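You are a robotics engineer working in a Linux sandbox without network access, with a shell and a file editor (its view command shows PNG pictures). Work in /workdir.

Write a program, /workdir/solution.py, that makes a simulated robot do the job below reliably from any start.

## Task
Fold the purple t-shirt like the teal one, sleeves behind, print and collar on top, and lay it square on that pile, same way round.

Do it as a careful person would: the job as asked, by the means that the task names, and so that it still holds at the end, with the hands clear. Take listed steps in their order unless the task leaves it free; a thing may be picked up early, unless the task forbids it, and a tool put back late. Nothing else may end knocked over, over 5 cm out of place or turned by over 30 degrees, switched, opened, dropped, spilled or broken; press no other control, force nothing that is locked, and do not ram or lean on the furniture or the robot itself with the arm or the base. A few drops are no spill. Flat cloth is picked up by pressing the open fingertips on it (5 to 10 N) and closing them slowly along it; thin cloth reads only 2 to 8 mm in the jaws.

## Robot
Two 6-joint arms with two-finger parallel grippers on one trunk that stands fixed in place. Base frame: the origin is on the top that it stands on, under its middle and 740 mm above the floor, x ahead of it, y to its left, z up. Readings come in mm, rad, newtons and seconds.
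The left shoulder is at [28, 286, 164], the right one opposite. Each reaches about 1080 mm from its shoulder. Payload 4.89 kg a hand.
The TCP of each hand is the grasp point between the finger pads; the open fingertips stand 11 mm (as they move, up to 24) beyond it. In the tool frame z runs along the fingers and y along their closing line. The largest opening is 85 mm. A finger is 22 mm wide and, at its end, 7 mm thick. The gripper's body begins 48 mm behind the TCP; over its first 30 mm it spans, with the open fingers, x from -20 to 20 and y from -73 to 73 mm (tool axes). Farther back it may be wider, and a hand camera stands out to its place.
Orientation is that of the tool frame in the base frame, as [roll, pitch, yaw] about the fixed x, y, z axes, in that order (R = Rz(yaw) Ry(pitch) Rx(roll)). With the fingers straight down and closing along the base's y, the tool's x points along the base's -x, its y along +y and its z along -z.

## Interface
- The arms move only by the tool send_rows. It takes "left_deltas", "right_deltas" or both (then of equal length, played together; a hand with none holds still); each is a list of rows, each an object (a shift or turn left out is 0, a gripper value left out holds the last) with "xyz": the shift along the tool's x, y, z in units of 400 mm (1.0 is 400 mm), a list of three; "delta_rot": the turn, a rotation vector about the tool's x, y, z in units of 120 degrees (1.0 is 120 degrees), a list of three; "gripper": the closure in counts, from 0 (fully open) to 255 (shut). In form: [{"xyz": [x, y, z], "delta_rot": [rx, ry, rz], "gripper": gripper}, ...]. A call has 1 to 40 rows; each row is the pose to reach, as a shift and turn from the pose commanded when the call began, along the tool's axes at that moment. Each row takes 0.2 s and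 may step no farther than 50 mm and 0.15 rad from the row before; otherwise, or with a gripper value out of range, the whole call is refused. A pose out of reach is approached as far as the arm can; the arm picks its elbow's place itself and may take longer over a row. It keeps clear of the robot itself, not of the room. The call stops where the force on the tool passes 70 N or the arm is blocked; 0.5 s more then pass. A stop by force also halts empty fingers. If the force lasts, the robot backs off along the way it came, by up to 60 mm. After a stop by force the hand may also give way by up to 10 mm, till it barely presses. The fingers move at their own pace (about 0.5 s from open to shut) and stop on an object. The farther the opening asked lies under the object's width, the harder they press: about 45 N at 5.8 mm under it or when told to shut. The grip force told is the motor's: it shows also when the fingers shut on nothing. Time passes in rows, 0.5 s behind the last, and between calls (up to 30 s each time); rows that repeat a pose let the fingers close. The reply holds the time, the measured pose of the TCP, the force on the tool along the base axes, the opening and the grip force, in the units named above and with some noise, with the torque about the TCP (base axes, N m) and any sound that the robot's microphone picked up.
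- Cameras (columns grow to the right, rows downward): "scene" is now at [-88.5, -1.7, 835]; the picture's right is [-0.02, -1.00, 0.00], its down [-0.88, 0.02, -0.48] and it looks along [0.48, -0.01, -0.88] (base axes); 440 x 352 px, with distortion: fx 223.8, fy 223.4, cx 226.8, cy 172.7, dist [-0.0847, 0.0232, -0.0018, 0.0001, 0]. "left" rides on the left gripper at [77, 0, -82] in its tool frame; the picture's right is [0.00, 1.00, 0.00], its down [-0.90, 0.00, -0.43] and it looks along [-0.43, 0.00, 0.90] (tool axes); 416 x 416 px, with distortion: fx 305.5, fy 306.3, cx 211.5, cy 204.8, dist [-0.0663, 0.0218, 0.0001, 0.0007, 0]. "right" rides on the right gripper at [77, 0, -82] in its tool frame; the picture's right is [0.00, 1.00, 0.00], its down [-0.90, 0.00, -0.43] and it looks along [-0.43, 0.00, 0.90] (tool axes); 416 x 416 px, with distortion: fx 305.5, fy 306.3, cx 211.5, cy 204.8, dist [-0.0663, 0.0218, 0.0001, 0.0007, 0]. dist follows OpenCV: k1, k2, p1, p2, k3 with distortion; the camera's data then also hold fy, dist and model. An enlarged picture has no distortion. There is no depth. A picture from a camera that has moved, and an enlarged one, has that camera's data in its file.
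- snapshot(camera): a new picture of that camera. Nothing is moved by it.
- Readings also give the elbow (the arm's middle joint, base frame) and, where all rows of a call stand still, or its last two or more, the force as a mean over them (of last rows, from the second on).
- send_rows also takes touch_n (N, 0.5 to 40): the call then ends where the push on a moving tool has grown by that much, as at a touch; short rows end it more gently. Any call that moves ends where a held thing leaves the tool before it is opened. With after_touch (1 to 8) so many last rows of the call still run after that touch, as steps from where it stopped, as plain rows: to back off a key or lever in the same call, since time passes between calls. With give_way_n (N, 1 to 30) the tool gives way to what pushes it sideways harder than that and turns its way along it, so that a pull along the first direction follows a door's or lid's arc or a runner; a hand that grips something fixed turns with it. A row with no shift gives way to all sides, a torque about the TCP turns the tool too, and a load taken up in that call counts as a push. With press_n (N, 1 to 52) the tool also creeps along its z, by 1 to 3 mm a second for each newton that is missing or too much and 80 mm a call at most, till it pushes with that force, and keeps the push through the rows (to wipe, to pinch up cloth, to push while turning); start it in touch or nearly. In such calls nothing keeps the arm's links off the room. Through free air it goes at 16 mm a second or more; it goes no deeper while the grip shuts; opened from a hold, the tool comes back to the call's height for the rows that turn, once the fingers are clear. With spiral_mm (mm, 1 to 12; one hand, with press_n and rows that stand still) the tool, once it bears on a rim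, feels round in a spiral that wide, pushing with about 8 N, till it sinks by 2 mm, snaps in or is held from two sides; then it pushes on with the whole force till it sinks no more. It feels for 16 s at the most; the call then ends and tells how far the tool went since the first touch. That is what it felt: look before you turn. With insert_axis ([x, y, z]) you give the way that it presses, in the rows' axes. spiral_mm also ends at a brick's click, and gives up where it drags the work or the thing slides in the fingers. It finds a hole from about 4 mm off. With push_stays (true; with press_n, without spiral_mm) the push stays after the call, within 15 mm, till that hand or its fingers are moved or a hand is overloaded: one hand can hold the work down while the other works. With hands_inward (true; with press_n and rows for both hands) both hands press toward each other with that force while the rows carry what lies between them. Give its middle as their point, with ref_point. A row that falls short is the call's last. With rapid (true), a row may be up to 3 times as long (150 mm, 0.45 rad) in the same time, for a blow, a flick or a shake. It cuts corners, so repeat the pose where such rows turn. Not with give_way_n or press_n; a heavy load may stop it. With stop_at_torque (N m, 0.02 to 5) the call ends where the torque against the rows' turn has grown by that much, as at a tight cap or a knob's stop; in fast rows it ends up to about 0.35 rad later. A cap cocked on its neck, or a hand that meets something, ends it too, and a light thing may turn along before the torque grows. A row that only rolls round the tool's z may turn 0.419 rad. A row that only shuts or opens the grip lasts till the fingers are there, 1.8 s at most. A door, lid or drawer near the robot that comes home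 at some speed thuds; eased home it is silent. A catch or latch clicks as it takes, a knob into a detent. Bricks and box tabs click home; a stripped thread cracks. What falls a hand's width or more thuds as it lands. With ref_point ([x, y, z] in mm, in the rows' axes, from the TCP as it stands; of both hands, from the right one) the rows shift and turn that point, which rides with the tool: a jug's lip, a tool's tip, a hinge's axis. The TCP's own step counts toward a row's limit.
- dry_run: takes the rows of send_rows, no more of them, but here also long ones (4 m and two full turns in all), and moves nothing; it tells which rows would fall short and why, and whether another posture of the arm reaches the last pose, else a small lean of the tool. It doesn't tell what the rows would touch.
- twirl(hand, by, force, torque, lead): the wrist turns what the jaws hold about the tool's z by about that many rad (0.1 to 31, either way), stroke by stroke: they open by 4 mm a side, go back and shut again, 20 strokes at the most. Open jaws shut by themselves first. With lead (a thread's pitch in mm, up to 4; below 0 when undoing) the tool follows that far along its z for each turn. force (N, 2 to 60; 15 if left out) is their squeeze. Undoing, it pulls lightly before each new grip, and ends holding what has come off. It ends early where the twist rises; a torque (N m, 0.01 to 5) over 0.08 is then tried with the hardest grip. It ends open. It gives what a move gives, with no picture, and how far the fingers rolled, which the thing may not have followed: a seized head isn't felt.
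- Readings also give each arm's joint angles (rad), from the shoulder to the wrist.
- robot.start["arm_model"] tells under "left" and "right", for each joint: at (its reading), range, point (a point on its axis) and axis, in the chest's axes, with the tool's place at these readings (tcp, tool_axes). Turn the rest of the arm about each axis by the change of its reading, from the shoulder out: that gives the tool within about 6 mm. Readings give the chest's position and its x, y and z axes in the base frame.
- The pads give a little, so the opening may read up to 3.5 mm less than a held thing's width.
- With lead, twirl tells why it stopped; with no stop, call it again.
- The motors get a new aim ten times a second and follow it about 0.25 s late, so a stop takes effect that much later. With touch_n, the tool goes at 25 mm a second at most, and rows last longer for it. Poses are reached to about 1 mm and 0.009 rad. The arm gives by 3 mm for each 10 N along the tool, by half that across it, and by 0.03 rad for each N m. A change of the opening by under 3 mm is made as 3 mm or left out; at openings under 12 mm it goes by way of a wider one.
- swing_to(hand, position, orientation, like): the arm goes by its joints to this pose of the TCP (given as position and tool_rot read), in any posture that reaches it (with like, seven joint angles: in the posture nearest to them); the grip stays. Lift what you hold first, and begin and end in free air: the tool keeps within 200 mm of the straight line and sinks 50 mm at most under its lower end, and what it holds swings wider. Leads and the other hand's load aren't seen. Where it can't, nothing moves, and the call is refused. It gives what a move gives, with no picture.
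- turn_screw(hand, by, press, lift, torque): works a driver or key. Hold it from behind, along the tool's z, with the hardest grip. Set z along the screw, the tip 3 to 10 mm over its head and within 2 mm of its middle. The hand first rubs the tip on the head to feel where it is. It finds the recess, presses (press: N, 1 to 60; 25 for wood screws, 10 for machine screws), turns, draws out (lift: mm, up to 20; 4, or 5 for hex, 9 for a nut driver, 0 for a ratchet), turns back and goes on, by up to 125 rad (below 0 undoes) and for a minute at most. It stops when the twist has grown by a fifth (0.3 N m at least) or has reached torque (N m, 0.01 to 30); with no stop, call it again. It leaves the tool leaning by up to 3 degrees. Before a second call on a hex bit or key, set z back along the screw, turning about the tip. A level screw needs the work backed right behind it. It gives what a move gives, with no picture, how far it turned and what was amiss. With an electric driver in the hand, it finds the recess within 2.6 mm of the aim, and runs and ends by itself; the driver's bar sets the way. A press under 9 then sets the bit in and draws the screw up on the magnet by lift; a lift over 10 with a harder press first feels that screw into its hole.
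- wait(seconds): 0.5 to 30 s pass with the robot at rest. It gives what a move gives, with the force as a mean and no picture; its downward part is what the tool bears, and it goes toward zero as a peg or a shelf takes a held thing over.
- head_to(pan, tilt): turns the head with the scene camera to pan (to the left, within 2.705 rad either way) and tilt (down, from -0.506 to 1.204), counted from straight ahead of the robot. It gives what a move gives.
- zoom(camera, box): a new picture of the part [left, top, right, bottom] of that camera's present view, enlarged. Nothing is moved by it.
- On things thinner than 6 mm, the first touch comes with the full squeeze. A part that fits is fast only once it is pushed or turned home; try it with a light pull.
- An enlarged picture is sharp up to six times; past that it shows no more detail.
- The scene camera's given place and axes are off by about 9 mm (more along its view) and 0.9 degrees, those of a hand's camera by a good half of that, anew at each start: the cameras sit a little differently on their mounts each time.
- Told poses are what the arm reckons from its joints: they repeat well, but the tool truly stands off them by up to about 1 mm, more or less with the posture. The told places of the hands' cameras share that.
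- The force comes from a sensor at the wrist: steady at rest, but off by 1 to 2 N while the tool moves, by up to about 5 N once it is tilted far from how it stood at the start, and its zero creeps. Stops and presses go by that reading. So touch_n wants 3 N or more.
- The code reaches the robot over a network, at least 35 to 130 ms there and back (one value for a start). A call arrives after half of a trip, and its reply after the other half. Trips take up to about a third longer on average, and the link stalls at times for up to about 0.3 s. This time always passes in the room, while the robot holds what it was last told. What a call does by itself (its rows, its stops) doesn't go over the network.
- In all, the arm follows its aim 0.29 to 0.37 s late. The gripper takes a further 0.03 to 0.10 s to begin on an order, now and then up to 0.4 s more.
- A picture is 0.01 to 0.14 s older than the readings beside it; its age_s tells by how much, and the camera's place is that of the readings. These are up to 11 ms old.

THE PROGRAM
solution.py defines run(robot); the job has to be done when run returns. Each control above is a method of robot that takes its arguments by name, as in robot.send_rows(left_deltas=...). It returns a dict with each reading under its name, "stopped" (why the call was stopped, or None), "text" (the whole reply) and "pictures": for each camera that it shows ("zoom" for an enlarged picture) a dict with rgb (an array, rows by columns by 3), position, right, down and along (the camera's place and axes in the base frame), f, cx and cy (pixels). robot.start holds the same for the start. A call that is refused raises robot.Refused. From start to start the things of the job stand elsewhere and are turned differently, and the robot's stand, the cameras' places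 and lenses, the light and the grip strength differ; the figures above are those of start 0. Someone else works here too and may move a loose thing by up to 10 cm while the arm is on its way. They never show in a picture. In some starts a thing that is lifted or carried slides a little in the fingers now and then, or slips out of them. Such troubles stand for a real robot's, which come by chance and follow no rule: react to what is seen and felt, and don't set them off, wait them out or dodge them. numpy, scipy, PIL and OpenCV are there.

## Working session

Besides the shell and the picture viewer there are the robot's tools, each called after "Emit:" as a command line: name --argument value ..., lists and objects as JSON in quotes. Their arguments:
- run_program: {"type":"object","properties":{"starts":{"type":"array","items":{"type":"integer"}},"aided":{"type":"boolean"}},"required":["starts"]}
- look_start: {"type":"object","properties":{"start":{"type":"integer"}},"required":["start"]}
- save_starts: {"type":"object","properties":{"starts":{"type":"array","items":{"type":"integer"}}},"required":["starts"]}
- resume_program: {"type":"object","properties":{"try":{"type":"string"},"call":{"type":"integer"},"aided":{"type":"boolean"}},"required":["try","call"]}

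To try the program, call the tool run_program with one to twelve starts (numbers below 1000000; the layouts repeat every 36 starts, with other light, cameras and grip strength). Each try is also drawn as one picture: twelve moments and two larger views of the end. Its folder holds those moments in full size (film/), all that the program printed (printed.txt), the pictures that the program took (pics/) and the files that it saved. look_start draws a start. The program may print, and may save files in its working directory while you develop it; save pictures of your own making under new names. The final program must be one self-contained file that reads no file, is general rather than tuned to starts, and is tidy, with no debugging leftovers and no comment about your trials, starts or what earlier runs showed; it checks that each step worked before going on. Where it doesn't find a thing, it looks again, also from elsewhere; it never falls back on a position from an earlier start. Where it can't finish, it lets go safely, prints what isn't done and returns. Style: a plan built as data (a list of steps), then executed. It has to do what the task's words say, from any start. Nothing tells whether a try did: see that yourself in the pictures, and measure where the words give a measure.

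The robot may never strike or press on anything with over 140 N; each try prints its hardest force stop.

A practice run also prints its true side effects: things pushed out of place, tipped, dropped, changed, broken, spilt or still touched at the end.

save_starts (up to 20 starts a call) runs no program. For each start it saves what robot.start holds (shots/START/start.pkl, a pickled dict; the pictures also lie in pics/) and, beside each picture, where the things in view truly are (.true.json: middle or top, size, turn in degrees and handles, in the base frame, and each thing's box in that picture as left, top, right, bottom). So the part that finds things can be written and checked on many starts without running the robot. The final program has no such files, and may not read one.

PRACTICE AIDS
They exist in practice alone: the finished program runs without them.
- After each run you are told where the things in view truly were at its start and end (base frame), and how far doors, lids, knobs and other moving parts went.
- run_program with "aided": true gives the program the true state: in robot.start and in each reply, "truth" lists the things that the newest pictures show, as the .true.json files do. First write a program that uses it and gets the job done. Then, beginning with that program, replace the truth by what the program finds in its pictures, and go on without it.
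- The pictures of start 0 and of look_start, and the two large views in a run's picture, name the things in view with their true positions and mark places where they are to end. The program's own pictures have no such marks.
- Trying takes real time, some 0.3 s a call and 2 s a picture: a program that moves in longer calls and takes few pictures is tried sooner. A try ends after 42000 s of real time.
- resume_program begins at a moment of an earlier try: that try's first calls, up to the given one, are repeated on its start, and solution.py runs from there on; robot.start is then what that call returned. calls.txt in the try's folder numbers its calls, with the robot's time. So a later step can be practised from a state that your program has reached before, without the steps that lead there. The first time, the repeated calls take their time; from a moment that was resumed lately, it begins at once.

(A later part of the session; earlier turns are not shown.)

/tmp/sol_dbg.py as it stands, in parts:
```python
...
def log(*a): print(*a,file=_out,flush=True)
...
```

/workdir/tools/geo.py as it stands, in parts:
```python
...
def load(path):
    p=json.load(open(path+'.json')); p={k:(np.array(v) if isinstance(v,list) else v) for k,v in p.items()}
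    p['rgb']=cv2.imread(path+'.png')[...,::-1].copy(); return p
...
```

```bash
cd /workdir && grep -v dry: runs/020_start0/log.txt | cut -c1-200
```

```text
 send_rows 8  t 2.3 real 2  l[560, 170, 380] w85.2 r[560, -170, 380] w85.2
== layout 2 [ 88. -56.] -0.14
RESULT turn_over try 1 l 0.0 cam[0. 1.] z[0. 0.] c-0.6 lean 0.00 r 0.0 cam[-0. -1.] z[0. 0.] c-0.4 lean 0.36
RESULT fold_left try 1 l (0.5, 15) cam[-1.   0.1] z[0. 0.] c-0.2 lean 0.00 r (0.5, 15) cam[-1.   0.1] z[0. 0.] c-0.4 lean 0.00
RESULT fold_right try 1 l (0.5, 15) cam[-1.   0.1] z[0. 0.] c-0.4 lean 0.00 r (0.5, 15) cam[ 1.  -0.1] z[ 0.25 -0.04] c1.0 lean 0.54
RESULT fold_hem try 13 l 0.5 cam[0.1 0.9] z[-0.05 -0.38] c0.8 lean 0.04 r 0.5 cam[-0.1 -1. ] z[0. 0.] c-0.8 lean 0.24
RESULT stack the hands cannot get at the cloth
== layout 7 [ 128. -136.] 0.0
RESULT turn_over try 3 l 0.4 cam[0. 1.] z[0. 0.] c-0.4 lean 0.00 r 0.0 cam[-0. -1.] z[-0.   -0.13] c0.1 lean 0.20
RESULT fold_left try 1 l (0.5, 15) cam[-1.  0.] z[0. 0.] c-0.2 lean 0.00 r (0.5, 15) cam[-1.  0.] z[0. 0.] c-0.5 lean 0.00
RESULT fold_right try 14 l (0.5, 15) cam[-1.  0.] z[-0.13  0.  ] c0.2 lean 0.00 r (0.5, 45) cam[-0.9  0. ] z[-0.5  0. ] c3.6 lean 0.00
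RESULT fold_hem try 1 l 0.5 cam[-0.  1.] z[ 0.   -0.13] c-0.3 lean 0.00 r 0.5 cam[-0. -1.] z[-0.   -0.13] c-0.2 lean 0.25
RESULT stack try 1 l (66, 0.6, 0.6) cam[-0.  1.] z[0. 0.] c-0.8 lean 0.00 r (66, 0.6, 0.6) cam[-0. -1.] z[0. 0.] c-0.6 lean 0.00
== layout 12 [ 88. -56.] -0.14
RESULT turn_over try 1 l 0.0 cam[0. 1.] z[0. 0.] c-0.6 lean 0.00 r 0.0 cam[-0. -1.] z[0. 0.] c-0.4 lean 0.36
RESULT fold_left try 1 l (0.5, 15) cam[-1.   0.1] z[0. 0.] c-0.3 lean 0.00 r (0.5, 15) cam[-1.   0.1] z[0. 0.] c-0.4 lean 0.00
RESULT fold_right try 1 l (0.5, 15) cam[-1.   0.1] z[0. 0.] c-0.4 lean 0.00 r (0.5, 15) cam[ 1.  -0.1] z[ 0.25 -0.04] c1.0 lean 0.54
RESULT fold_hem try 13 l 0.5 cam[0.1 0.9] z[-0.05 -0.38] c0.8 lean 0.04 r 0.5 cam[-0.1 -1. ] z[0. 0.] c-0.8 lean 0.24
RESULT stack try 1 l (66, 0.9, 0.6) cam[0.1 1. ] z[0. 0.] c-0.6 lean 0.00 r (66, 0.6, 0.6) cam[-0.1 -1. ] z[0. 0.] c-0.8 lean 0.00
== layout 13 [ 88. -56.] -0.21
RESULT turn_over try 2 l 0.4 cam[0. 1.] z[0. 0.] c-0.4 lean 0.00 r 0.0 cam[-0. -1.] z[0. 0.] c-0.4 lean 0.38
RESULT fold_left try 1 l (0.5, 15) cam[-1.   0.2] z[0. 0.] c-0.3 lean 0.00 r (0.5, 15) cam[-1.   0.2] z[0. 0.] c-0.3 lean 0.00
RESULT fold_right try 6 l (0.5, 15) cam[-1.   0.2] z[-0.13  0.03] c0.1 lean 0.00 r (0.5, 15) cam[ 0.9 -0.2] z[ 0.25 -0.05] c0.9 lean 0.54
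RESULT fold_hem try 4 l 0.5 cam[0.2 1. ] z[0. 0.] c-0.8 lean 0.00 r 0.5 cam[-0.2 -1. ] z[0.03 0.13] c-0.3 lean 0.36
RESULT stack try 5 l (66, 0.9, 0.6) cam[0.2 1. ] z[0.03 0.13] c-0.0 lean 0.00 r (66, 0.6, 0.6) cam[-0.2 -1. ] z[0.03 0.13] c-0.2 lean 0.00
== layout 15 [ 88. -56.] -0.14
RESULT turn_over try 1 l 0.0 cam[0. 1.] z[0. 0.] c-0.6 lean 0.00 r 0.0 cam[-0. -1.] z[0. 0.] c-0.5 lean 0.36
RESULT fold_left try 1 l (0.5, 15) cam[-1.   0.1] z[0. 0.] c-0.3 lean 0.00 r (0.5, 15) cam[-1.   0.1] z[0. 0.] c-0.3 lean 0.00
RESULT fold_right try 1 l (0.5, 15) cam[-1.   0.1] z[0. 0.] c-0.4 lean 0.00 r (0.5, 15) cam[ 1.  -0.1] z[ 0.25 -0.04] c1.0 lean 0.54
RESULT fold_hem try 13 l 0.5 cam[0.1 0.9] z[-0.05 -0.38] c0.8 lean 0.10 r 0.5 cam[-0.1 -1. ] z[0. 0.] c-0.8 lean 0.25
RESULT stack try 1 l (66, 0.9, 0.6) cam[0.1 1. ] z[0. 0.] c-0.6 lean 0.00 r (66, 0.6, 0.6) cam[-0.1 -1. ] z[0. 0.] c-0.8 lean 0.03
== layout 29 [ 88. -56.] -0.14
RESULT turn_over try 1 l 0.0 cam[0. 1.] z[0. 0.] c-0.6 lean 0.00 r 0.0 cam[-0. -1.] z[0. 0.] c-0.5 lean 0.36
RESULT fold_left try 1 l (0.5, 15) cam[-1.   0.1] z[0. 0.] c-0.3 lean 0.00 r (0.5, 15) cam[-1.   0.1] z[0. 0.] c-0.3 lean 0.00
RESULT fold_right try 1 l (0.5, 15) cam[-1.   0.1] z[0. 0.] c-0.4 lean 0.00 r (0.5, 15) cam[ 1.  -0.1] z[ 0.25 -0.04] c1.0 lean 0.54
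RESULT fold_hem try 13 l 0.5 cam[0.1 0.9] z[-0.05 -0.38] c0.8 lean 0.10 r 0.5 cam[-0.1 -1. ] z[0. 0.] c-0.8 lean 0.25
RESULT stack try 1 l (66, 0.9, 0.6) cam[0.1 1. ] z[0. 0.] c-0.6 lean 0.00 r (66, 0.6, 0.6) cam[-0.1 -1. ] z[0. 0.] c-0.8 lean 0.00
== layout 32 [ 80. -56.] -0.21
RESULT turn_over try 2 l 0.4 cam[0. 1.] z[0. 0.] c-0.5 lean 0.00 r 0.0 cam[-0. -1.] z[0. 0.] c-0.5 lean 0.41
RESULT fold_left try 3 l (0.5, 15) cam[-1.   0.2] z[0. 0.] c-0.3 lean 0.00 r (0.25, 15) cam[-1.   0.2] z[0. 0.] c0.3 lean 0.00
RESULT fold_right try 5 l (0.5, 15) cam[-1.   0.2] z[0. 0.] c-0.4 lean 0.00 r (0.25, 15) cam[-0.9  0.2] z[ 0.25 -0.05] c1.7 lean 0.55
RESULT fold_hem try 29 l 0.5 cam[0.2 0.8] z[-0.1  -0.49] c1.3 lean 0.12 r 0.5 cam[-0.2 -1. ] z[0. 0.] c-0.8 lean 0.28
RESULT stack the hands cannot get at the cloth
== layout 6 [ 88. -56.] -0.28
RESULT turn_over try 2 l 0.4 cam[0. 1.] z[0. 0.] c-0.3 lean 0.00 r 0.0 cam[-0. -1.] z[0. 0.] c-0.4 lean 0.41
RESULT fold_left try 1 l (0.5, 15) cam[-1.   0.3] z[0. 0.] c-0.4 lean 0.00 r (0.5, 15) cam[-1.   0.3] z[0. 0.] c-0.3 lean 0.00
RESULT fold_right try 57 l (0.5, 15) cam[-0.9  0.3] z[-0.25  0.07] c0.6 lean 0.00 r (0.5, 15) cam[ 0.9 -0.3] z[ 0.25 -0.07] c0.8 lean 0.52
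RESULT fold_hem try 4 l 0.5 cam[0.3 1. ] z[0. 0.] c-0.7 lean 0.00 r 0.5 cam[-0.3 -1. ] z[0.04 0.12] c-0.3 lean 0.34
RESULT stack try 1 l (66, 0.6, 0.6) cam[0.3 1. ] z[0. 0.] c-0.6 lean 0.00 r (66, 0.6, 0.6) cam[-0.3 -1. ] z[0. 0.] c-0.8 lean 0.00
== layout 30 [ 88. -48.] -0.28
RESULT turn_over try 2 l 0.4 cam[0. 1.] z[0. 0.] c-0.3 lean 0.00 r 0.0 cam[-0. -1.] z[0. 0.] c-0.4 lean 0.39
RESULT fold_left try 1 l (0.5, 15) cam[-1.   0.3] z[0. 0.] c-0.4 lean 0.00 r (0.5, 15) cam[-1.   0.3] z[0. 0.] c-0.3 lean 0.00
RESULT fold_right try 23 l (0.5, 15) cam[-0.9  0.3] z[-0.25  0.07] c0.6 lean 0.00 r (0.5, 15) cam[ 1.  -0.3] z[ 0.12 -0.04] c0.3 lean 0.46
RESULT fold_hem try 4 l 0.5 cam[0.3 1. ] z[0. 0.] c-0.7 lean 0.00 r 0.5 cam[-0.3 -1. ] z[0.04 0.12] c-0.3 lean 0.30
RESULT stack try 1 l (66, 0.6, 0.6) cam[0.3 1. ] z[0. 0.] c-0.6 lean 0.00 r (66, 0.6, 0.6) cam[-0.3 -1. ] z[0. 0.] c-0.7 lean 0.00
== layout 35 [ 88. -56.] -0.28
RESULT turn_over try 2 l 0.4 cam[0. 1.] z[0. 0.] c-0.3 lean 0.00 r 0.0 cam[-0. -1.] z[0. 0.] c-0.4 lean 0.41
RESULT fold_left try 1 l (0.5, 15) cam[-1.   0.3] z[0. 0.] c-0.4 lean 0.00 r (0.5, 15) cam[-1.   0.3] z[0. 0.] c-0.3 lean 0.00
RESULT fold_right try 57 l (0.5, 15) cam[-0.9  0.3] z[-0.25  0.07] c0.6 lean 0.00 r (0.5, 15) cam[ 0.9 -0.3] z[ 0.25 -0.07] c0.8 lean 0.52
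RESULT fold_hem try 4 l 0.5 cam[0.3 1. ] z[0. 0.] c-0.7 lean 0.00 r 0.5 cam[-0.3 -1. ] z[0.04 0.12] c-0.3 lean 0.31
RESULT stack try 1 l (66, 0.6, 0.6) cam[0.3 1. ] z[0. 0.] c-0.6 lean 0.00 r (66, 0.6, 0.6) cam[-0.3 -1. ] z[0. 0.] c-0.7 lean 0.00
== layout 3 [ 88. -48.] -0.28
RESULT turn_over try 2 l 0.4 cam[0. 1.] z[0. 0.] c-0.3 lean 0.00 r 0.0 cam[-0. -1.] z[0. 0.] c-0.4 lean 0.39
RESULT fold_left try 1 l (0.5, 15) cam[-1.   0.3] z[0. 0.] c-0.4 lean 0.00 r (0.5, 15) cam[-1.   0.3] z[0. 0.] c-0.3 lean 0.00
RESULT fold_right try 23 l (0.5, 15) cam[-0.9  0.3] z[-0.25  0.07] c0.6 lean 0.00 r (0.5, 15) cam[ 1.  -0.3] z[ 0.12 -0.04] c0.3 lean 0.46
RESULT fold_hem try 4 l 0.5 cam[0.3 1. ] z[0. 0.] c-0.7 lean 0.00 r 0.5 cam[-0.3 -1. ] z[0.04 0.12] c-0.3 lean 0.33
RESULT stack try 5 l (66, 0.6, 0.6) cam[0.3 1. ] z[0. 0.] c-0.6 lean 0.00 r (66, 0.3, 0.3) cam[-0.3 -1. ] z[0. 0.] c-0.3 lean 0.00
== layout 28 [ 88. -48.] -0.14
RESULT turn_over try 1 l 0.0 cam[0. 1.] z[0. 0.] c-0.5 lean 0.00 r 0.0 cam[-0. -1.] z[0. 0.] c-0.4 lean 0.35
RESULT fold_left try 1 l (0.5, 15) cam[-1.   0.1] z[0. 0.] c-0.3 lean 0.00 r (0.5, 15) cam[-1.   0.1] z[0. 0.] c-0.4 lean 0.00
RESULT fold_right try 1 l (0.5, 15) cam[-1.   0.1] z[0. 0.] c-0.4 lean 0.00 r (0.5, 15) cam[ 1.  -0.1] z[ 0.13 -0.02] c0.5 lean 0.44
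RESULT fold_hem try 3 l 0.5 cam[0.1 1. ] z[-0.02 -0.13] c-0.3 lean 0.00 r 0.5 cam[-0.1 -1. ] z[0. 0.] c-0.8 lean 0.19
RESULT stack try 24 l (66, 1.2, 0.6) cam[0.1 1. ] z[-0.02 -0.13] c0.2 lean 0.00 r (66, 0.6, 0.6) cam[-0.1 -1. ] z[0. 0.] c-0.7 lean 0.00
== layout 26 [ 96. -32.] 0.0
RESULT turn_over try 1 l 0.0 cam[0. 1.] z[0. 0.] c-0.5 lean 0.00 r 0.0 cam[-0. -1.] z[0. 0.] c-0.4 lean 0.22
RESULT fold_left try 1 l (0.5, 15) cam[-1.  0.] z[0. 0.] c-0.1 lean 0.01 r (0.5, 15) cam[-1.  0.] z[0. 0.] c-0.4 lean 0.00
RESULT fold_right try 1 l (0.5, 15) cam[-1.  0.] z[0. 0.] c-0.4 lean 0.00 r (0.5, 15) cam[-1.  0.] z[0. 0.] c-0.2 lean 0.25
RESULT fold_hem try 1 l 0.5 cam[-0.  1.] z[0. 0.] c-0.8 lean 0.00 r 0.5 cam[-0. -1.] z[0. 0.] c-0.8 lean 0.07
RESULT stack try 2 l (66, 0.6, 0.6) cam[-0.  1.] z[0. 0.] c-0.7 lean 0.00 r (66, 0.9, 0.6) cam[-0. -1.] z[0. 0.] c-0.6 lean 0.00
== layout 33 [ 88. -48.] -0.14
RESULT turn_over try 1 l 0.0 cam[0. 1.] z[0. 0.] c-0.5 lean 0.00 r 0.0 cam[-0. -1.] z[0. 0.] c-0.4 lean 0.35
RESULT fold_left try 1 l (0.5, 15) cam[-1.   0.1] z[0. 0.] c-0.3 lean 0.00 r (0.5, 15) cam[-1.   0.1] z[0. 0.] c-0.4 lean 0.00
RESULT fold_right try 1 l (0.5, 15) cam[-1.   0.1] z[0. 0.] c-0.4 lean 0.00 r (0.5, 15) cam[ 1.  -0.1] z[ 0.13 -0.02] c0.5 lean 0.44
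RESULT fold_hem try 3 l 0.5 cam[0.1 1. ] z[-0.02 -0.13] c-0.3 lean 0.00 r 0.5 cam[-0.1 -1. ] z[0. 0.] c-0.8 lean 0.18
RESULT stack try 9 l (66, 0.9, 0.6) cam[0.1 1. ] z[0. 0.] c-0.6 lean 0.00 r (66, 0.3, 0.3) cam[-0.1 -1. ] z[0. 0.] c-0.2 lean 0.00
== layout 16 [ 96. -32.] 0.0
RESULT turn_over try 1 l 0.0 cam[0. 1.] z[0. 0.] c-0.5 lean 0.00 r 0.0 cam[-0. -1.] z[0. 0.] c-0.4 lean 0.22
RESULT fold_left try 1 l (0.5, 15) cam[-1.  0.] z[0. 0.] c-0.1 lean 0.01 r (0.5, 15) cam[-1.  0.] z[0. 0.] c-0.4 lean 0.00
RESULT fold_right try 1 l (0.5, 15) cam[-1.  0.] z[0. 0.] c-0.4 lean 0.00 r (0.5, 15) cam[-1.  0.] z[0. 0.] c-0.2 lean 0.25
RESULT fold_hem try 1 l 0.5 cam[-0.  1.] z[0. 0.] c-0.8 lean 0.00 r 0.5 cam[-0. -1.] z[0. 0.] c-0.8 lean 0.06
RESULT stack try 12 l (66, 0.9, 0.6) cam[-0.  1.] z[0. 0.] c-0.6 lean 0.00 r (66, 0.0, 0.0) cam[-0. -1.] z[0. 0.] c0.3 lean 0.00
== layout 9 [120. -56.] -0.07
RESULT turn_over try 1 l 0.0 cam[0. 1.] z[0. 0.] c-0.5 lean 0.00 r 0.0 cam[-0. -1.] z[0. 0.] c-0.4 lean 0.22
RESULT fold_left try 1 l (0.5, 15) cam[-1.   0.1] z[0. 0.] c-0.3 lean 0.00 r (0.5, 15) cam[-1.   0.1] z[0. 0.] c-0.4 lean 0.00
RESULT fold_right try 1 l (0.5, 15) cam[-1.   0.1] z[0. 0.] c-0.4 lean 0.00 r (0.5, 15) cam[-1.   0.1] z[-0.13  0.01] c0.3 lean 0.10
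RESULT fold_hem try 1 l 0.5 cam[0.1 1. ] z[0. 0.] c-0.8 lean 0.00 r 0.5 cam[-0.1 -1. ] z[0. 0.] c-0.8 lean 0.04
RESULT stack try 1 l (66, 0.9, 0.6) cam[0.1 1. ] z[0. 0.] c-0.5 lean 0.00 r (66, 0.6, 0.6) cam[-0.1 -1. ] z[0. 0.] c-0.6 lean 0.00
== layout 11 [128. -64.] 0.0
RESULT turn_over try 1 l 0.0 cam[0. 1.] z[0. 0.] c-0.5 lean 0.00 r 0.0 cam[-0. -1.] z[0. 0.] c-0.4 lean 0.14
RESULT fold_left try 1 l (0.5, 15) cam[-1.  0.] z[0. 0.] c-0.2 lean 0.00 r (0.5, 15) cam[-1.  0.] z[0. 0.] c-0.4 lean 0.00
RESULT fold_right try 1 l (0.5, 15) cam[-1.  0.] z[0. 0.] c-0.4 lean 0.00 r (0.5, 15) cam[-1.  0.] z[-0.13  0.  ] c0.2 lean 0.00
RESULT fold_hem try 1 l 0.5 cam[-0.  1.] z[0. 0.] c-0.8 lean 0.00 r 0.5 cam[-0. -1.] z[0. 0.] c-0.8 lean 0.04
RESULT stack try 1 l (66, 0.6, 0.6) cam[-0.  1.] z[0. 0.] c-0.7 lean 0.00 r (66, 0.6, 0.6) cam[-0. -1.] z[0. 0.] c-0.6 lean 0.00
== layout 21 [592.  80.] 2.93
RESULT turn_over try 1 l 0.0 cam[-0.  1.] z[0. 0.] c-0.5 lean 0.68 r 0.0 cam[-0. -1.] z[0. 0.] c-0.7 lean 0.00
RESULT fold_left try 1 l (0.5, 15) cam[-1.   0.2] z[0. 0.] c-0.8 lean 0.00 r (0.5, 15) cam[-1.   0.2] z[0. 0.] c-0.4 lean 0.00
RESULT fold_right try 3 l (0.5, 15) cam[-1.   0.2] z[0. 0.] c-0.7 lean 0.00 r (0.25, 15) cam[-1.   0.2] z[0. 0.] c0.3 lean 0.00
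RESULT fold_hem try 9 l 0.0 cam[0.2 1. ] z[0. 0.] c0.8 lean 0.00 r 0.25 cam[-0.2 -1. ] z[0. 0.] c-0.1 lean 0.00
RESULT stack try 18 l (66, 0.6, 0.6) cam[0.2 0.9] z[-0.05 -0.25] c0.7 lean 0.00 r (66, 0.3, 0.3) cam[-0.2 -0.9] z[-0.05 -0.25] c0.9 lean 0.42
== layout 18 [592.  88.] 3.0
RESULT turn_over try 1 l 0.0 cam[-0.  1.] z[0. 0.] c-0.5 lean 0.71 r 0.0 cam[-0. -1.] z[0. 0.] c-0.7 lean 0.00
RESULT fold_left try 1 l (0.5, 15) cam[-1.   0.1] z[0. 0.] c-0.8 lean 0.00 r (0.5, 15) cam[-1.   0.1] z[0. 0.] c-0.4 lean 0.00
RESULT fold_right try 1 l (0.5, 15) cam[-1.   0.1] z[0. 0.] c-0.7 lean 0.00 r (0.5, 15) cam[-1.   0.1] z[0. 0.] c-0.3 lean 0.00
RESULT fold_hem try 9 l 0.0 cam[0.1 1. ] z[0. 0.] c0.7 lean 0.00 r 0.25 cam[-0.1 -1. ] z[0. 0.] c-0.1 lean 0.00
RESULT stack try 14 l (66, 0.6, 0.6) cam[0.1 1. ] z[-0.04 -0.25] c0.7 lean 0.00 r (66, 0.3, 0.3) cam[-0.1 -1. ] z[-0.04 -0.25] c1.1 lean 0.31
== layout 0 [104. -56.] -0.14
RESULT turn_over try 2 l 0.4 cam[0. 1.] z[0. 0.] c-0.3 lean 0.00 r 0.0 cam[-0. -1.] z[0. 0.] c-0.4 lean 0.32
RESULT fold_left try 1 l (0.5, 15) cam[-1.   0.1] z[0. 0.] c-0.3 lean 0.00 r (0.5, 15) cam[-1.   0.1] z[0. 0.] c-0.4 lean 0.00
RESULT fold_right try 1 l (0.5, 15) cam[-1.   0.1] z[0. 0.] c-0.4 lean 0.00 r (0.5, 15) cam[-1.   0.1] z[-0.25  0.04] c1.0 lean 0.06
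RESULT fold_hem try 1 l 0.5 cam[0.1 1. ] z[0. 0.] c-0.8 lean 0.00 r 0.5 cam[-0.1 -1. ] z[0. 0.] c-0.8 lean 0.10
RESULT stack try 1 l (66, 0.9, 0.6) cam[0.1 1. ] z[0. 0.] c-0.5 lean 0.00 r (66, 0.6, 0.6) cam[-0.1 -1. ] z[0. 0.] c-0.7 lean 0.00
== layout 17 [ 88. -48.] -0.14
RESULT turn_over try 1 l 0.0 cam[0. 1.] z[0. 0.] c-0.5 lean 0.00 r 0.0 cam[-0. -1.] z[0. 0.] c-0.4 lean 0.35
RESULT fold_left try 1 l (0.5, 15) cam[-1.   0.1] z[0. 0.] c-0.3 lean 0.00 r (0.5, 15) cam[-1.   0.1] z[0. 0.] c-0.4 lean 0.00
RESULT fold_right try 1 l (0.5, 15) cam[-1.   0.1] z[0. 0.] c-0.4 lean 0.00 r (0.5, 15) cam[ 1.  -0.1] z[ 0.13 -0.02] c0.5 lean 0.44
RESULT fold_hem try 3 l 0.5 cam[0.1 1. ] z[-0.02 -0.13] c-0.3 lean 0.00 r 0.5 cam[-0.1 -1. ] z[0. 0.] c-0.8 lean 0.15
RESULT stack try 5 l (66, 0.6, 0.6) cam[0.1 1. ] z[0. 0.] c-0.7 lean 0.00 r (66, 0.3, 0.3) cam[-0.1 -1. ] z[0. 0.] c-0.2 lean 0.00
== layout 27 [112. -40.] 0.0
RESULT turn_over try 1 l 0.0 cam[0. 1.] z[0. 0.] c-0.5 lean 0.00 r 0.0 cam[-0. -1.] z[0. 0.] c-0.4 lean 0.18
RESULT fold_left try 1 l (0.5, 15) cam[-1.  0.] z[0. 0.] c-0.2 lean 0.00 r (0.5, 15) cam[-1.  0.] z[0. 0.] c-0.4 lean 0.00
RESULT fold_right try 1 l (0.5, 15) cam[-1.  0.] z[0. 0.] c-0.4 lean 0.00 r (0.5, 15) cam[-1.  0.] z[0. 0.] c-0.2 lean 0.21
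RESULT fold_hem try 1 l 0.5 cam[-0.  1.] z[0. 0.] c-0.8 lean 0.00 r 0.5 cam[-0. -1.] z[0. 0.] c-0.8 lean 0.00
RESULT stack try 5 l (66, 0.6, 0.6) cam[-0.  1.] z[0. 0.] c-0.7 lean 0.00 r (66, 0.3, 0.3) cam[-0. -1.] z[0. 0.] c-0.1 lean 0.00
== layout 20 [152. -72.] 0.0
RESULT turn_over try 2 l 0.4 cam[0. 1.] z[0. 0.] c-0.3 lean 0.00 r 0.0 cam[-0. -1.] z[0. 0.] c-0.4 lean 0.03
RESULT fold_left try 1 l (0.5, 15) cam[-1.  0.] z[0. 0.] c-0.2 lean 0.00 r (0.5, 15) cam[-1.  0.] z[0. 0.] c-0.5 lean 0.00
RESULT fold_right try 1 l (0.5, 15) cam[-1.  0.] z[0. 0.] c-0.4 lean 0.00 r (0.5, 15) cam[-1.  0.] z[-0.13  0.  ] c0.1 lean 0.00
RESULT fold_hem try 1 l 0.5 cam[-0.  1.] z[0. 0.] c-0.8 lean 0.00 r 0.5 cam[-0. -1.] z[0. 0.] c-0.8 lean 0.00
RESULT stack try 5 l (66, 0.6, 0.6) cam[-0.  1.] z[0. 0.] c-0.7 lean 0.00 r (66, 0.3, 0.3) cam[-0. -1.] z[0. 0.] c-0.0 lean 0.00
== layout 34 [112. -16.] 0.0
RESULT turn_over try 1 l 0.0 cam[0. 1.] z[0. 0.] c-0.5 lean 0.01 r 0.0 cam[-0. -1.] z[0. 0.] c-0.4 lean 0.13
RESULT fold_left try 1 l (0.5, 15) cam[-1.  0.] z[0. 0.] c-0.2 lean 0.04 r (0.5, 15) cam[-1.  0.] z[0. 0.] c-0.4 lean 0.00
RESULT fold_right try 1 l (0.5, 15) cam[-1.  0.] z[0. 0.] c-0.4 lean 0.00 r (0.5, 15) cam[-1.  0.] z[0. 0.] c-0.2 lean 0.16
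RESULT fold_hem try 1 l 0.5 cam[-0.  1.] z[0. 0.] c-0.8 lean 0.00 r 0.5 cam[-0. -1.] z[0. 0.] c-0.8 lean 0.00
RESULT stack try 1 l (66, 0.6, 0.6) cam[-0.  1.] z[0. 0.] c-0.7 lean 0.00 r (66, 0.6, 0.6) cam[-0. -1.] z[0. 0.] c-0.6 lean 0.00
```

```bash
cd /workdir && python3 - <<'E'
L=open('runs/020_start0/log.txt').read().split('\n')
cur=None; buf=[]
for l in L:
    if l.startswith('== layout'): cur=l; buf=[]
    elif 'RESULT' in l:
        if ('layout 2 ' in cur and ('stack' in l or 'fold_hem' in l)) or ('layout 32' in cur and 'stack' in l):
            print(cur,l[:60],len(buf))
            for b in buf[:44]: print('    ',b[:190])
        buf=[]
    else: buf.append(l)
E
```

```text
== layout 2 [ 88. -56.] -0.14 RESULT fold_hem try 13 l 0.5 cam[0.1 0.9] z[-0.05 -0.38] c0. 21
        dry: left hand would fall short: row 15 (row 15: the arm would meet the robot's body; short by 24.0 mm and 0.0 rad; another posture of the arm reaches the last pose)
        dry: no {'left'} l 0.5 cam[0.1 1. ] z[0. 0.] c-0.8 lean 0.00 r 0.5 cam[-0.1 -1. ] z[0. 0.] c-0.8 lean 0.24
        dry: left hand would fall short: row 15 (row 15: the arm would meet the robot's body; short by 24.0 mm and 0.0 rad; another posture of the arm reaches the last pose)
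        dry: no {'left'} l 0.25 cam[0.1 1. ] z[0. 0.] c-0.3 lean 0.00 r 0.5 cam[-0.1 -1. ] z[0. 0.] c-0.8 lean 0.24
        dry: left hand would fall short: row 15 (row 15: the arm would meet the robot's body; short by 18.0 mm and 0.0 rad; another posture of the arm reaches the last pose)
        dry: no {'left'} l 0.5 cam[0.1 1. ] z[-0.02 -0.13] c-0.3 lean 0.00 r 0.5 cam[-0.1 -1. ] z[0. 0.] c-0.8 lean 0.24
        dry: left hand would fall short: row 15 (row 15: the arm would meet the robot's body; short by 24.0 mm and 0.0 rad; another posture of the arm reaches the last pose)
        dry: no {'left'} l 0.0 cam[0.1 1. ] z[0. 0.] c0.2 lean 0.00 r 0.5 cam[-0.1 -1. ] z[0. 0.] c-0.8 lean 0.24
        dry: left hand would fall short: row 15 (row 15: the arm would meet the robot's body; short by 18.0 mm and 0.0 rad; another posture of the arm reaches the last pose)
        dry: no {'left'} l 0.25 cam[0.1 1. ] z[-0.02 -0.13] c0.2 lean 0.00 r 0.5 cam[-0.1 -1. ] z[0. 0.] c-0.8 lean 0.24
        dry: no {'both'} l 0.5 cam[0.1 1. ] z[0.02 0.13] c-0.3 lean 0.00 r 0.5 cam[-0.1 -1. ] z[0.02 0.13] c-0.3 lean 0.34
        dry: left hand would fall short: row 15 (row 15: the arm would meet the robot's body; short by 13.0 mm and 0.0 rad; another posture of the arm reaches the last pose)
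        dry: no {'left'} l 0.5 cam[0.1 1. ] z[-0.04 -0.25] c0.3 lean 0.00 r 0.5 cam[-0.1 -1. ] z[0. 0.] c-0.8 lean 0.24
        dry: left hand would fall short: row 15 (row 15: the arm would meet the robot's body; short by 18.0 mm and 0.0 rad; another posture of the arm reaches the last pose)
        dry: no {'left'} l 0.0 cam[0.1 1. ] z[-0.02 -0.13] c0.7 lean 0.00 r 0.5 cam[-0.1 -1. ] z[0. 0.] c-0.8 lean 0.24
        dry: no {'both'} l 0.5 cam[0.1 1. ] z[0.02 0.13] c-0.3 lean 0.00 r 0.25 cam[-0.1 -1. ] z[0.02 0.13] c0.2 lean 0.34
        dry: no {'both'} l 0.25 cam[0.1 1. ] z[0.02 0.13] c0.2 lean 0.00 r 0.5 cam[-0.1 -1. ] z[0.02 0.13] c-0.3 lean 0.34
        dry: left hand would fall short: row 15 (row 15: the arm would meet the robot's body; short by 13.0 mm and 0.0 rad; another posture of the arm reaches the last pose)
        dry: no {'left'} l 0.25 cam[0.1 1. ] z[-0.04 -0.25] c0.8 lean 0.00 r 0.5 cam[-0.1 -1. ] z[0. 0.] c-0.8 lean 0.24
        dry: left hand would fall short: row 10 (row 10: the arm would meet the robot's body; short by 23.0 mm and 0.0 rad; another posture of the arm reaches the last pose)
        dry: no {'left'} l 0.5 cam[-0.1 -1. ] z[0. 0.] c0.8 lean 0.00 r 0.5 cam[-0.1 -1. ] z[0. 0.] c-0.8 lean 0.24
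== layout 2 [ 88. -56.] -0.14 RESULT stack the hands cannot get at the cloth 165
        dry: no {'both'} l (66, 1.45, 0.7) cam[0.1 1. ] z[0. 0.] c1.5 lean 0.90 r (66, 0.6, 0.6) cam[-0.1 -1. ] z[0. 0.] c-0.8 lean 0.00
        dry: no {'both'} l (66, 1.2, 0.6) cam[0.1 1. ] z[0. 0.] c1.5 lean 0.90 r (66, 0.6, 0.6) cam[-0.1 -1. ] z[0. 0.] c-0.8 lean 0.00
        dry: no {'both'} l (66, 1.45, 0.7) cam[0.1 1. ] z[0. 0.] c1.5 lean 0.90 r (66, 0.9, 0.6) cam[-0.1 -1. ] z[0. 0.] c-0.7 lean 0.00
        dry: no {'both'} l (66, 1.45, 0.7) cam[0.1 1. ] z[0.02 0.13] c1.1 lean 0.90 r (66, 0.6, 0.6) cam[-0.1 -1. ] z[0.02 0.13] c-0.2 lean 0.00
        dry: left hand would fall short: row 16, 17, 18, 19, 20 (row 16: the arm would meet the robot's body; short by 34.0 mm and 0.122 rad; another posture of the arm reaches the last pose) | r
        dry: no {'left', 'both'} l (66, 1.2, 0.6) cam[0.1 1. ] z[0.02 0.13] c1.1 lean 0.35 r (66, 0.6, 0.6) cam[-0.1 -1. ] z[0.02 0.13] c-0.2 lean 0.00
        dry: no {'both'} l (66, 1.2, 0.6) cam[0.1 1. ] z[0. 0.] c1.5 lean 0.90 r (66, 0.9, 0.6) cam[-0.1 -1. ] z[0. 0.] c-0.7 lean 0.00
        dry: no {'both'} l (66, 1.45, 0.7) cam[0.1 1. ] z[0. 0.] c1.5 lean 0.90 r (66, 0.3, 0.6) cam[-0.1 -1. ] z[0. 0.] c-0.6 lean 0.00
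        dry: no {'both'} l (66, 1.45, 0.7) cam[0.1 1. ] z[0.02 0.13] c1.1 lean 0.90 r (66, 0.9, 0.6) cam[-0.1 -1. ] z[0.02 0.13] c-0.1 lean 0.00
        dry: no {'both'} l (66, 1.2, 0.6) cam[0.1 1. ] z[0. 0.] c1.5 lean 0.90 r (66, 0.3, 0.6) cam[-0.1 -1. ] z[0. 0.] c-0.6 lean 0.00
        dry: no {'both'} l (66, 1.45, 0.7) cam[0.1 1. ] z[0.02 0.13] c1.1 lean 0.90 r (66, 0.3, 0.6) cam[-0.1 -1. ] z[0.02 0.13] c-0.0 lean 0.00
        dry: left hand would fall short: row 16, 17, 18, 19, 20, 21, 22 (row 16: the arm would meet the robot's body; short by 24.0 mm and 0.07 rad; another posture of the arm reaches the last po
        dry: no {'left', 'right'} l (66, 1.2, 0.6) cam[0.1 1. ] z[0.04 0.25] c0.7 lean 0.00 r (66, 0.6, 0.6) cam[-0.1 -1. ] z[0.04 0.25] c0.3 lean 0.00
        dry: no {'both'} l (66, 1.45, 0.7) cam[0.1 1. ] z[0. 0.] c1.5 lean 0.90 r (66, 1.2, 0.6) cam[-0.1 -1. ] z[0. 0.] c-0.4 lean 0.00
        dry: no {'both'} l (66, 1.45, 0.7) cam[0.1 1. ] z[0. 0.] c1.5 lean 0.90 r (66, 0.3, 0.3) cam[-0.1 -1. ] z[0. 0.] c-0.3 lean 0.00
        dry: no {'both'} l (66, 1.45, 0.7) cam[0.1 1. ] z[0.02 0.13] c1.1 lean 0.90 r (66, 1.2, 0.6) cam[-0.1 -1. ] z[0.02 0.13] c0.2 lean 0.00
        dry: no {'both'} l (66, 1.45, 0.7) cam[0.1 1. ] z[0. 0.] c1.5 lean 0.90 r (66, 0.6, 0.6) cam[-0.1 -1. ] z[0.02 0.13] c-0.2 lean 0.00
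        dry: no {'both'} l (66, 1.2, 0.6) cam[0.1 1. ] z[0. 0.] c1.5 lean 0.90 r (66, 0.3, 0.3) cam[-0.1 -1. ] z[0. 0.] c-0.3 lean 0.00
        dry: no {'both'} l (66, 1.2, 0.6) cam[0.1 1. ] z[0. 0.] c1.5 lean 0.90 r (66, 0.6, 0.6) cam[-0.1 -1. ] z[0.02 0.13] c-0.2 lean 0.00
        dry: no {'both'} l (66, 1.45, 0.7) cam[0.1 1. ] z[0. 0.] c1.5 lean 0.90 r (66, 0.0, 0.6) cam[-0.1 -1. ] z[0. 0.] c-0.2 lean 0.00
        dry: left hand would fall short: row 16, 17, 18, 19, 20, 21, 22 (row 16: the arm would meet the robot's body; short by 47.0 mm and 0.035 rad; another posture of the arm reaches the last p
        dry: no {'left'} l (66, 0.9, 0.6) cam[0.1 1. ] z[0.02 0.13] c1.6 lean 0.30 r (66, 0.6, 0.6) cam[-0.1 -1. ] z[0.02 0.13] c-0.2 lean 0.00
        dry: no {'both'} l (66, 1.45, 0.7) cam[0.1 1. ] z[0.02 0.13] c1.1 lean 0.90 r (66, 0.3, 0.3) cam[-0.1 -1. ] z[0.02 0.13] c0.3 lean 0.00
        dry: no {'both'} l (66, 1.45, 0.7) cam[0.1 1. ] z[0. 0.] c1.5 lean 0.90 r (66, 0.9, 0.6) cam[-0.1 -1. ] z[0.02 0.13] c-0.1 lean 0.00
        dry: left hand would fall short: row 16, 17, 18, 19, 20, 21, 22 (row 16: the arm would meet the robot's body; short by 3.0 mm and 0.0 rad; another posture of the arm reaches the last pose
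        dry: no {'left', 'right'} l (66, 0.9, 0.6) cam[0.1 1. ] z[0.04 0.25] c1.0 lean 0.09 r (66, 0.9, 0.6) cam[-0.1 -1. ] z[0.04 0.25] c0.4 lean 0.00
        dry: no {'both'} l (66, 1.2, 0.6) cam[0.1 1. ] z[0. 0.] c1.5 lean 0.90 r (66, 0.0, 0.6) cam[-0.1 -1. ] z[0. 0.] c-0.2 lean 0.00
        dry: no {'both'} l (66, 1.2, 0.6) cam[0.1 1. ] z[0. 0.] c1.5 lean 0.90 r (66, 0.9, 0.6) cam[-0.1 -1. ] z[0.02 0.13] c-0.1 lean 0.00
        dry: left hand would fall short: row 16, 17, 18 (row 16: the arm would meet the robot's body; short by 29.0 mm and 0.07 rad; another posture of the arm reaches the last pose) | right hand
        dry: no {'left', 'both'} l (66, 0.9, 0.6) cam[0.1 1. ] z[0. 0.] c2.2 lean 0.57 r (66, 0.6, 0.6) cam[-0.1 -1. ] z[0. 0.] c-0.8 lean 0.00
        dry: no {'both'} l (66, 1.45, 0.7) cam[0.1 1. ] z[0.02 0.13] c1.1 lean 0.90 r (66, 0.0, 0.6) cam[-0.1 -1. ] z[0.02 0.13] c0.4 lean 0.00
        dry: no {'both'} l (66, 1.45, 0.7) cam[0.1 1. ] z[0. 0.] c1.5 lean 0.90 r (66, 0.3, 0.6) cam[-0.1 -1. ] z[0.02 0.13] c-0.0 lean 0.00
        dry: no {'both'} l (66, 1.2, 0.6) cam[0.1 1. ] z[0. 0.] c1.5 lean 0.90 r (66, 0.3, 0.6) cam[-0.1 -1. ] z[0.02 0.13] c-0.0 lean 0.00
        dry: no {'both'} l (66, 1.45, 0.7) cam[0.1 1. ] z[0. 0.] c1.5 lean 0.90 r (66, 1.45, 0.7) cam[-0.1 -1. ] z[0. 0.] c0.0 lean 0.00
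        dry: no {'both'} l (66, 1.45, 0.7) cam[0.1 1. ] z[0.02 0.13] c1.1 lean 0.90 r (66, 0.3, 0.6) cam[-0.1 -1. ] z[0.04 0.25] c0.5 lean 0.00
        dry: no {'both'} l (66, 1.2, 0.6) cam[0.1 1. ] z[0. 0.] c1.5 lean 0.90 r (66, 1.45, 0.7) cam[-0.1 -1. ] z[0. 0.] c0.0 lean 0.00
        dry: no {'both'} l (66, 1.45, 0.7) cam[0.1 1. ] z[0.02 0.13] c1.1 lean 0.90 r (66, 1.45, 0.7) cam[-0.1 -1. ] z[0.02 0.13] c0.6 lean 0.00
        dry: no {'both'} l (66, 1.45, 0.7) cam[0.1 1. ] z[0. 0.] c1.5 lean 0.90 r (66, 1.2, 0.6) cam[-0.1 -1. ] z[0.02 0.13] c0.2 lean 0.00
        dry: left hand would fall short: row 17, 18, 19, 20, 21, 22, 23, 24 (row 17: the arm would meet the robot's body; short by 37.0 mm and 0.105 rad; another posture of the arm reaches the la
        dry: no {'left', 'right'} l (66, 1.45, 0.7) cam[0.1 1. ] z[0.04 0.25] c1.1 lean 0.00 r (66, 0.3, 0.6) cam[-0.1 -1. ] z[0.04 0.25] c0.5 lean 0.00
        dry: no {'both'} l (66, 1.2, 0.6) cam[0.1 1. ] z[0. 0.] c1.5 lean 0.90 r (66, 1.2, 0.6) cam[-0.1 -1. ] z[0.02 0.13] c0.2 lean 0.00
        dry: no {'both'} l (66, 1.45, 0.7) cam[0.1 1. ] z[0. 0.] c1.5 lean 0.90 r (66, 0.0, 0.0) cam[-0.1 -1. ] z[0. 0.] c0.2 lean 0.00
        dry: no {'both'} l (66, 1.45, 0.7) cam[0.1 1. ] z[0. 0.] c1.5 lean 0.90 r (66, 0.3, 0.3) cam[-0.1 -1. ] z[0.02 0.13] c0.3 lean 0.00
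        dry: no {'both'} l (66, 1.45, 0.7) cam[0.1 1. ] z[0.02 0.13] c1.1 lean 0.90 r (66, 1.2, 0.6) cam[-0.1 -1. ] z[0.04 0.25] c0.7 lean 0.00
== layout 32 [ 80. -56.] -0.21 RESULT stack the hands cannot get at the cloth 152
        dry: no {'both'} l (66, 1.2, 0.6) cam[0.2 1. ] z[0.03 0.13] c2.0 lean 0.90 r (66, 0.6, 0.6) cam[-0.2 -1. ] z[0.03 0.13] c-0.3 lean 0.25
        dry: no {'both'} l (66, 1.45, 0.7) cam[0.2 1. ] z[0. 0.] c2.6 lean 0.90 r (66, 0.6, 0.6) cam[-0.2 -1. ] z[0. 0.] c-0.8 lean 0.13
        dry: no {'both'} l (66, 1.2, 0.6) cam[0.2 1. ] z[0. 0.] c2.6 lean 0.90 r (66, 0.6, 0.6) cam[-0.2 -1. ] z[0. 0.] c-0.8 lean 0.13
        dry: no {'both'} l (66, 1.45, 0.7) cam[0.2 1. ] z[0.03 0.13] c2.1 lean 0.90 r (66, 0.6, 0.6) cam[-0.2 -1. ] z[0.03 0.13] c-0.3 lean 0.25
        dry: no {'both'} l (66, 1.2, 0.6) cam[0.2 1. ] z[0.03 0.13] c2.0 lean 0.90 r (66, 0.9, 0.6) cam[-0.2 -1. ] z[0.03 0.13] c-0.2 lean 0.25
        dry: no {'both'} l (66, 1.45, 0.7) cam[0.2 1. ] z[0. 0.] c2.6 lean 0.90 r (66, 0.9, 0.6) cam[-0.2 -1. ] z[0. 0.] c-0.7 lean 0.13
        dry: no {'both'} l (66, 1.2, 0.6) cam[0.2 1. ] z[0. 0.] c2.6 lean 0.90 r (66, 0.9, 0.6) cam[-0.2 -1. ] z[0. 0.] c-0.7 lean 0.13
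        dry: no {'both'} l (66, 1.45, 0.7) cam[0.2 1. ] z[0.03 0.13] c2.1 lean 0.90 r (66, 0.9, 0.6) cam[-0.2 -1. ] z[0.03 0.13] c-0.2 lean 0.25
        dry: no {'both'} l (66, 1.2, 0.6) cam[0.2 1. ] z[0.03 0.13] c2.0 lean 0.90 r (66, 0.3, 0.6) cam[-0.2 -1. ] z[0.03 0.13] c-0.1 lean 0.25
        dry: no {'both'} l (66, 1.45, 0.7) cam[0.2 1. ] z[0. 0.] c2.6 lean 0.90 r (66, 0.3, 0.6) cam[-0.2 -1. ] z[0. 0.] c-0.6 lean 0.13
        dry: no {'both'} l (66, 0.9, 0.6) cam[0.2 1. ] z[0.03 0.13] c2.3 lean 0.63 r (66, 0.6, 0.6) cam[-0.2 -1. ] z[0.03 0.13] c-0.3 lean 0.25
        dry: no {'both'} l (66, 1.2, 0.6) cam[0.2 1. ] z[0. 0.] c2.6 lean 0.90 r (66, 0.3, 0.6) cam[-0.2 -1. ] z[0. 0.] c-0.6 lean 0.13
        dry: no {'both'} l (66, 1.45, 0.7) cam[0.2 1. ] z[0.03 0.13] c2.1 lean 0.90 r (66, 0.3, 0.6) cam[-0.2 -1. ] z[0.03 0.13] c-0.1 lean 0.25
        dry: no {'both'} l (66, 0.9, 0.6) cam[0.2 1. ] z[0. 0.] c3.0 lean 0.82 r (66, 0.6, 0.6) cam[-0.2 -1. ] z[0. 0.] c-0.8 lean 0.13
        dry: no {'both'} l (66, 1.45, 0.7) cam[0.2 1. ] z[0. 0.] c2.6 lean 0.90 r (66, 1.2, 0.6) cam[-0.2 -1. ] z[0. 0.] c-0.4 lean 0.13
        dry: no {'both'} l (66, 0.9, 0.6) cam[0.2 1. ] z[0.03 0.13] c2.3 lean 0.63 r (66, 0.3, 0.6) cam[-0.2 -1. ] z[0.03 0.13] c-0.1 lean 0.25
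        dry: no {'both'} l (66, 1.45, 0.7) cam[0.2 1. ] z[0.03 0.13] c2.1 lean 0.90 r (66, 1.2, 0.6) cam[-0.2 -1. ] z[0.03 0.13] c0.1 lean 0.25
        dry: no {'both'} l (66, 1.2, 0.6) cam[0.2 1. ] z[0.03 0.13] c2.0 lean 0.90 r (66, 0.3, 0.3) cam[-0.2 -1. ] z[0.03 0.13] c0.2 lean 0.25
        dry: no {'both'} l (66, 1.45, 0.7) cam[0.2 1. ] z[0. 0.] c2.6 lean 0.90 r (66, 0.3, 0.3) cam[-0.2 -1. ] z[0. 0.] c-0.3 lean 0.13
        dry: no {'both'} l (66, 1.2, 0.6) cam[0.2 1. ] z[0. 0.] c2.6 lean 0.90 r (66, 0.3, 0.3) cam[-0.2 -1. ] z[0. 0.] c-0.3 lean 0.13
        dry: no {'both'} l (66, 0.3, 0.6) cam[0.2 1. ] z[0.03 0.13] c2.5 lean 0.79 r (66, 0.9, 0.6) cam[-0.2 -1. ] z[0.03 0.13] c-0.2 lean 0.25
        dry: no {'both'} l (66, 1.45, 0.7) cam[0.2 1. ] z[0.03 0.13] c2.1 lean 0.90 r (66, 0.3, 0.3) cam[-0.2 -1. ] z[0.03 0.13] c0.2 lean 0.25
        dry: no {'both'} l (66, 1.45, 0.7) cam[0.2 1. ] z[0. 0.] c2.6 lean 0.90 r (66, 0.6, 0.6) cam[-0.2 -1. ] z[0.03 0.13] c-0.3 lean 0.25
        dry: no {'both'} l (66, 1.2, 0.6) cam[0.2 1. ] z[0. 0.] c2.6 lean 0.90 r (66, 0.6, 0.6) cam[-0.2 -1. ] z[0.03 0.13] c-0.3 lean 0.25
        dry: no {'both'} l (66, 1.2, 0.6) cam[0.2 1. ] z[0.03 0.13] c2.0 lean 0.90 r (66, 0.0, 0.6) cam[-0.2 -1. ] z[0.03 0.13] c0.3 lean 0.25
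        dry: no {'both'} l (66, 0.9, 0.6) cam[0.2 1. ] z[0. 0.] c3.0 lean 0.82 r (66, 0.3, 0.6) cam[-0.2 -1. ] z[0. 0.] c-0.6 lean 0.13
        dry: no {'both'} l (66, 1.45, 0.7) cam[0.2 1. ] z[0. 0.] c2.6 lean 0.90 r (66, 0.0, 0.6) cam[-0.2 -1. ] z[0. 0.] c-0.2 lean 0.13
        dry: no {'both'} l (66, 1.2, 0.6) cam[0.2 1. ] z[0. 0.] c2.6 lean 0.90 r (66, 0.0, 0.6) cam[-0.2 -1. ] z[0. 0.] c-0.2 lean 0.13
        dry: no {'both'} l (66, 1.45, 0.7) cam[0.2 1. ] z[0.03 0.13] c2.1 lean 0.90 r (66, 0.0, 0.6) cam[-0.2 -1. ] z[0.03 0.13] c0.3 lean 0.25
        dry: no {'both'} l (66, 1.45, 0.7) cam[0.2 1. ] z[0. 0.] c2.6 lean 0.90 r (66, 0.9, 0.6) cam[-0.2 -1. ] z[0.03 0.13] c-0.2 lean 0.25
        dry: no {'both'} l (66, 1.2, 0.6) cam[0.2 1. ] z[0. 0.] c2.6 lean 0.90 r (66, 0.9, 0.6) cam[-0.2 -1. ] z[0.03 0.13] c-0.2 lean 0.25
        dry: no {'both'} l (66, 0.6, 0.6) cam[0.2 1. ] z[0.03 0.13] c2.3 lean 0.79 r (66, 1.2, 0.6) cam[-0.2 -1. ] z[0.03 0.13] c0.1 lean 0.25
        dry: no {'both'} l (66, 0.9, 0.6) cam[0.2 1. ] z[0.03 0.13] c2.3 lean 0.63 r (66, 0.3, 0.3) cam[-0.2 -1. ] z[0.03 0.13] c0.2 lean 0.25
        dry: no {'both'} l (66, 1.45, 0.7) cam[0.2 1. ] z[0. 0.] c2.6 lean 0.90 r (66, 0.3, 0.6) cam[-0.2 -1. ] z[0.03 0.13] c-0.1 lean 0.25
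        dry: no {'both'} l (66, 1.2, 0.6) cam[0.2 1. ] z[0. 0.] c2.6 lean 0.90 r (66, 0.3, 0.6) cam[-0.2 -1. ] z[0.03 0.13] c-0.1 lean 0.25
        dry: no {'both'} l (66, 1.2, 0.6) cam[0.2 1. ] z[0.03 0.13] c2.0 lean 0.90 r (66, 1.45, 0.7) cam[-0.2 -1. ] z[0.03 0.13] c0.5 lean 0.25
        dry: no {'both'} l (66, 0.9, 0.6) cam[0.2 1. ] z[0.03 0.13] c2.3 lean 0.63 r (66, 0.0, 0.6) cam[-0.2 -1. ] z[0.03 0.13] c0.3 lean 0.25
        dry: no {'both'} l (66, 0.6, 0.6) cam[0.2 0.8] z[0.1  0.49] c1.3 lean 0.46 r (66, 0.6, 0.6) cam[-0.2 -0.8] z[-0.1  -0.49] c1.3 lean 0.00
        dry: no {'both'} l (66, 0.3, 0.6) cam[0.2 1. ] z[0.03 0.13] c2.5 lean 0.79 r (66, 1.2, 0.6) cam[-0.2 -1. ] z[0.03 0.13] c0.1 lean 0.25
        dry: no {'both'} l (66, 0.6, 0.6) cam[0.2 1. ] z[0.03 0.13] c2.3 lean 0.79 r (66, 0.0, 0.6) cam[-0.2 -1. ] z[0.03 0.13] c0.3 lean 0.25
        dry: no {'both'} l (66, 0.3, 0.3) cam[0.2 1. ] z[0.03 0.13] c2.8 lean 0.79 r (66, 0.9, 0.6) cam[-0.2 -1. ] z[0.03 0.13] c-0.2 lean 0.25
        dry: no {'both'} l (66, 0.6, 0.6) cam[0.2 1. ] z[0. 0.] c3.1 lean 0.78 r (66, 1.2, 0.6) cam[-0.2 -1. ] z[0. 0.] c-0.4 lean 0.13
        dry: no {'both'} l (66, 0.0, 0.6) cam[0.2 1. ] z[0.03 0.13] c2.9 lean 0.90 r (66, 0.9, 0.6) cam[-0.2 -1. ] z[0.03 0.13] c-0.2 lean 0.25
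        dry: no {'both'} l (66, 0.9, 0.6) cam[0.2 1. ] z[0. 0.] c3.0 lean 0.82 r (66, 0.3, 0.3) cam[-0.2 -1. ] z[0. 0.] c-0.3 lean 0.13
```

```bash
cd /workdir && ls runs/018_start38/film | head -20; ls shots/2/pics; python3 -c "
import pickle,numpy as np
s=pickle.load(open('shots/0/start.pkl','rb'))
for k,v in s['arm_model']['left'].items(): print(k,np.round(v,2).tolist())
"
```

```text
00_0s.png
01_13s.png
02_35s.png
03_55s.png
04_73s.png
05_94s.png
06_117s.png
07_144s.png
08_172s.png
09_204s.png
10_251s.png
11_294s.png
000_left.json
000_left.png
000_left.true.json
000_right.json
000_right.png
000_right.true.json
000_scene.json
000_scene.png
000_scene.true.json
at [0.23, 0.06, 0.0, 1.54, 1.6, 1.57, 0.23]
range [[-2.97, 2.97], [-1.66, 1.95], [0.0, 0.0], [0.03, 2.86], [-1.15, 4.76], [-2.97, 2.97], [-3.05, 3.05]]
point [[60.0, 420.0, 0.0], [28.2, 285.7, 0.0], [28.2, 285.7, 0.0], [84.4, 407.0, 424.2], [465.8, 316.9, 412.7], [436.5, 193.3, 412.7], [533.8, 170.2, 312.7]]
axis [[0.0, 0.0, -1.0], [0.23, 0.97, 0.0], [0.0, 0.0, 0.0], [0.23, 0.97, 0.0], [-0.23, -0.97, 0.0], [0.97, -0.23, -0.0], [0.0, 0.0, 1.0]]Traceback (most recent call last):
  File "<string>", line 4, in <module>
    for k,v in s['arm_model']['left'].items(): print(k,np.round(v,2).tolist())
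                                                       ~~~~~~~~^^^^^
    return _wrapfunc(a, 'round', decimals=decimals, out=out)
    return _wrapit(obj, method, *args, **kwds)
    result = getattr(arr, method)(*args, **kwds)
numpy._core._exceptions._UFuncOutputCastingError: Cannot cast ufunc 'multiply' output from dtype('float64') to dtype('bool') with casting rule 'same_kind'
```

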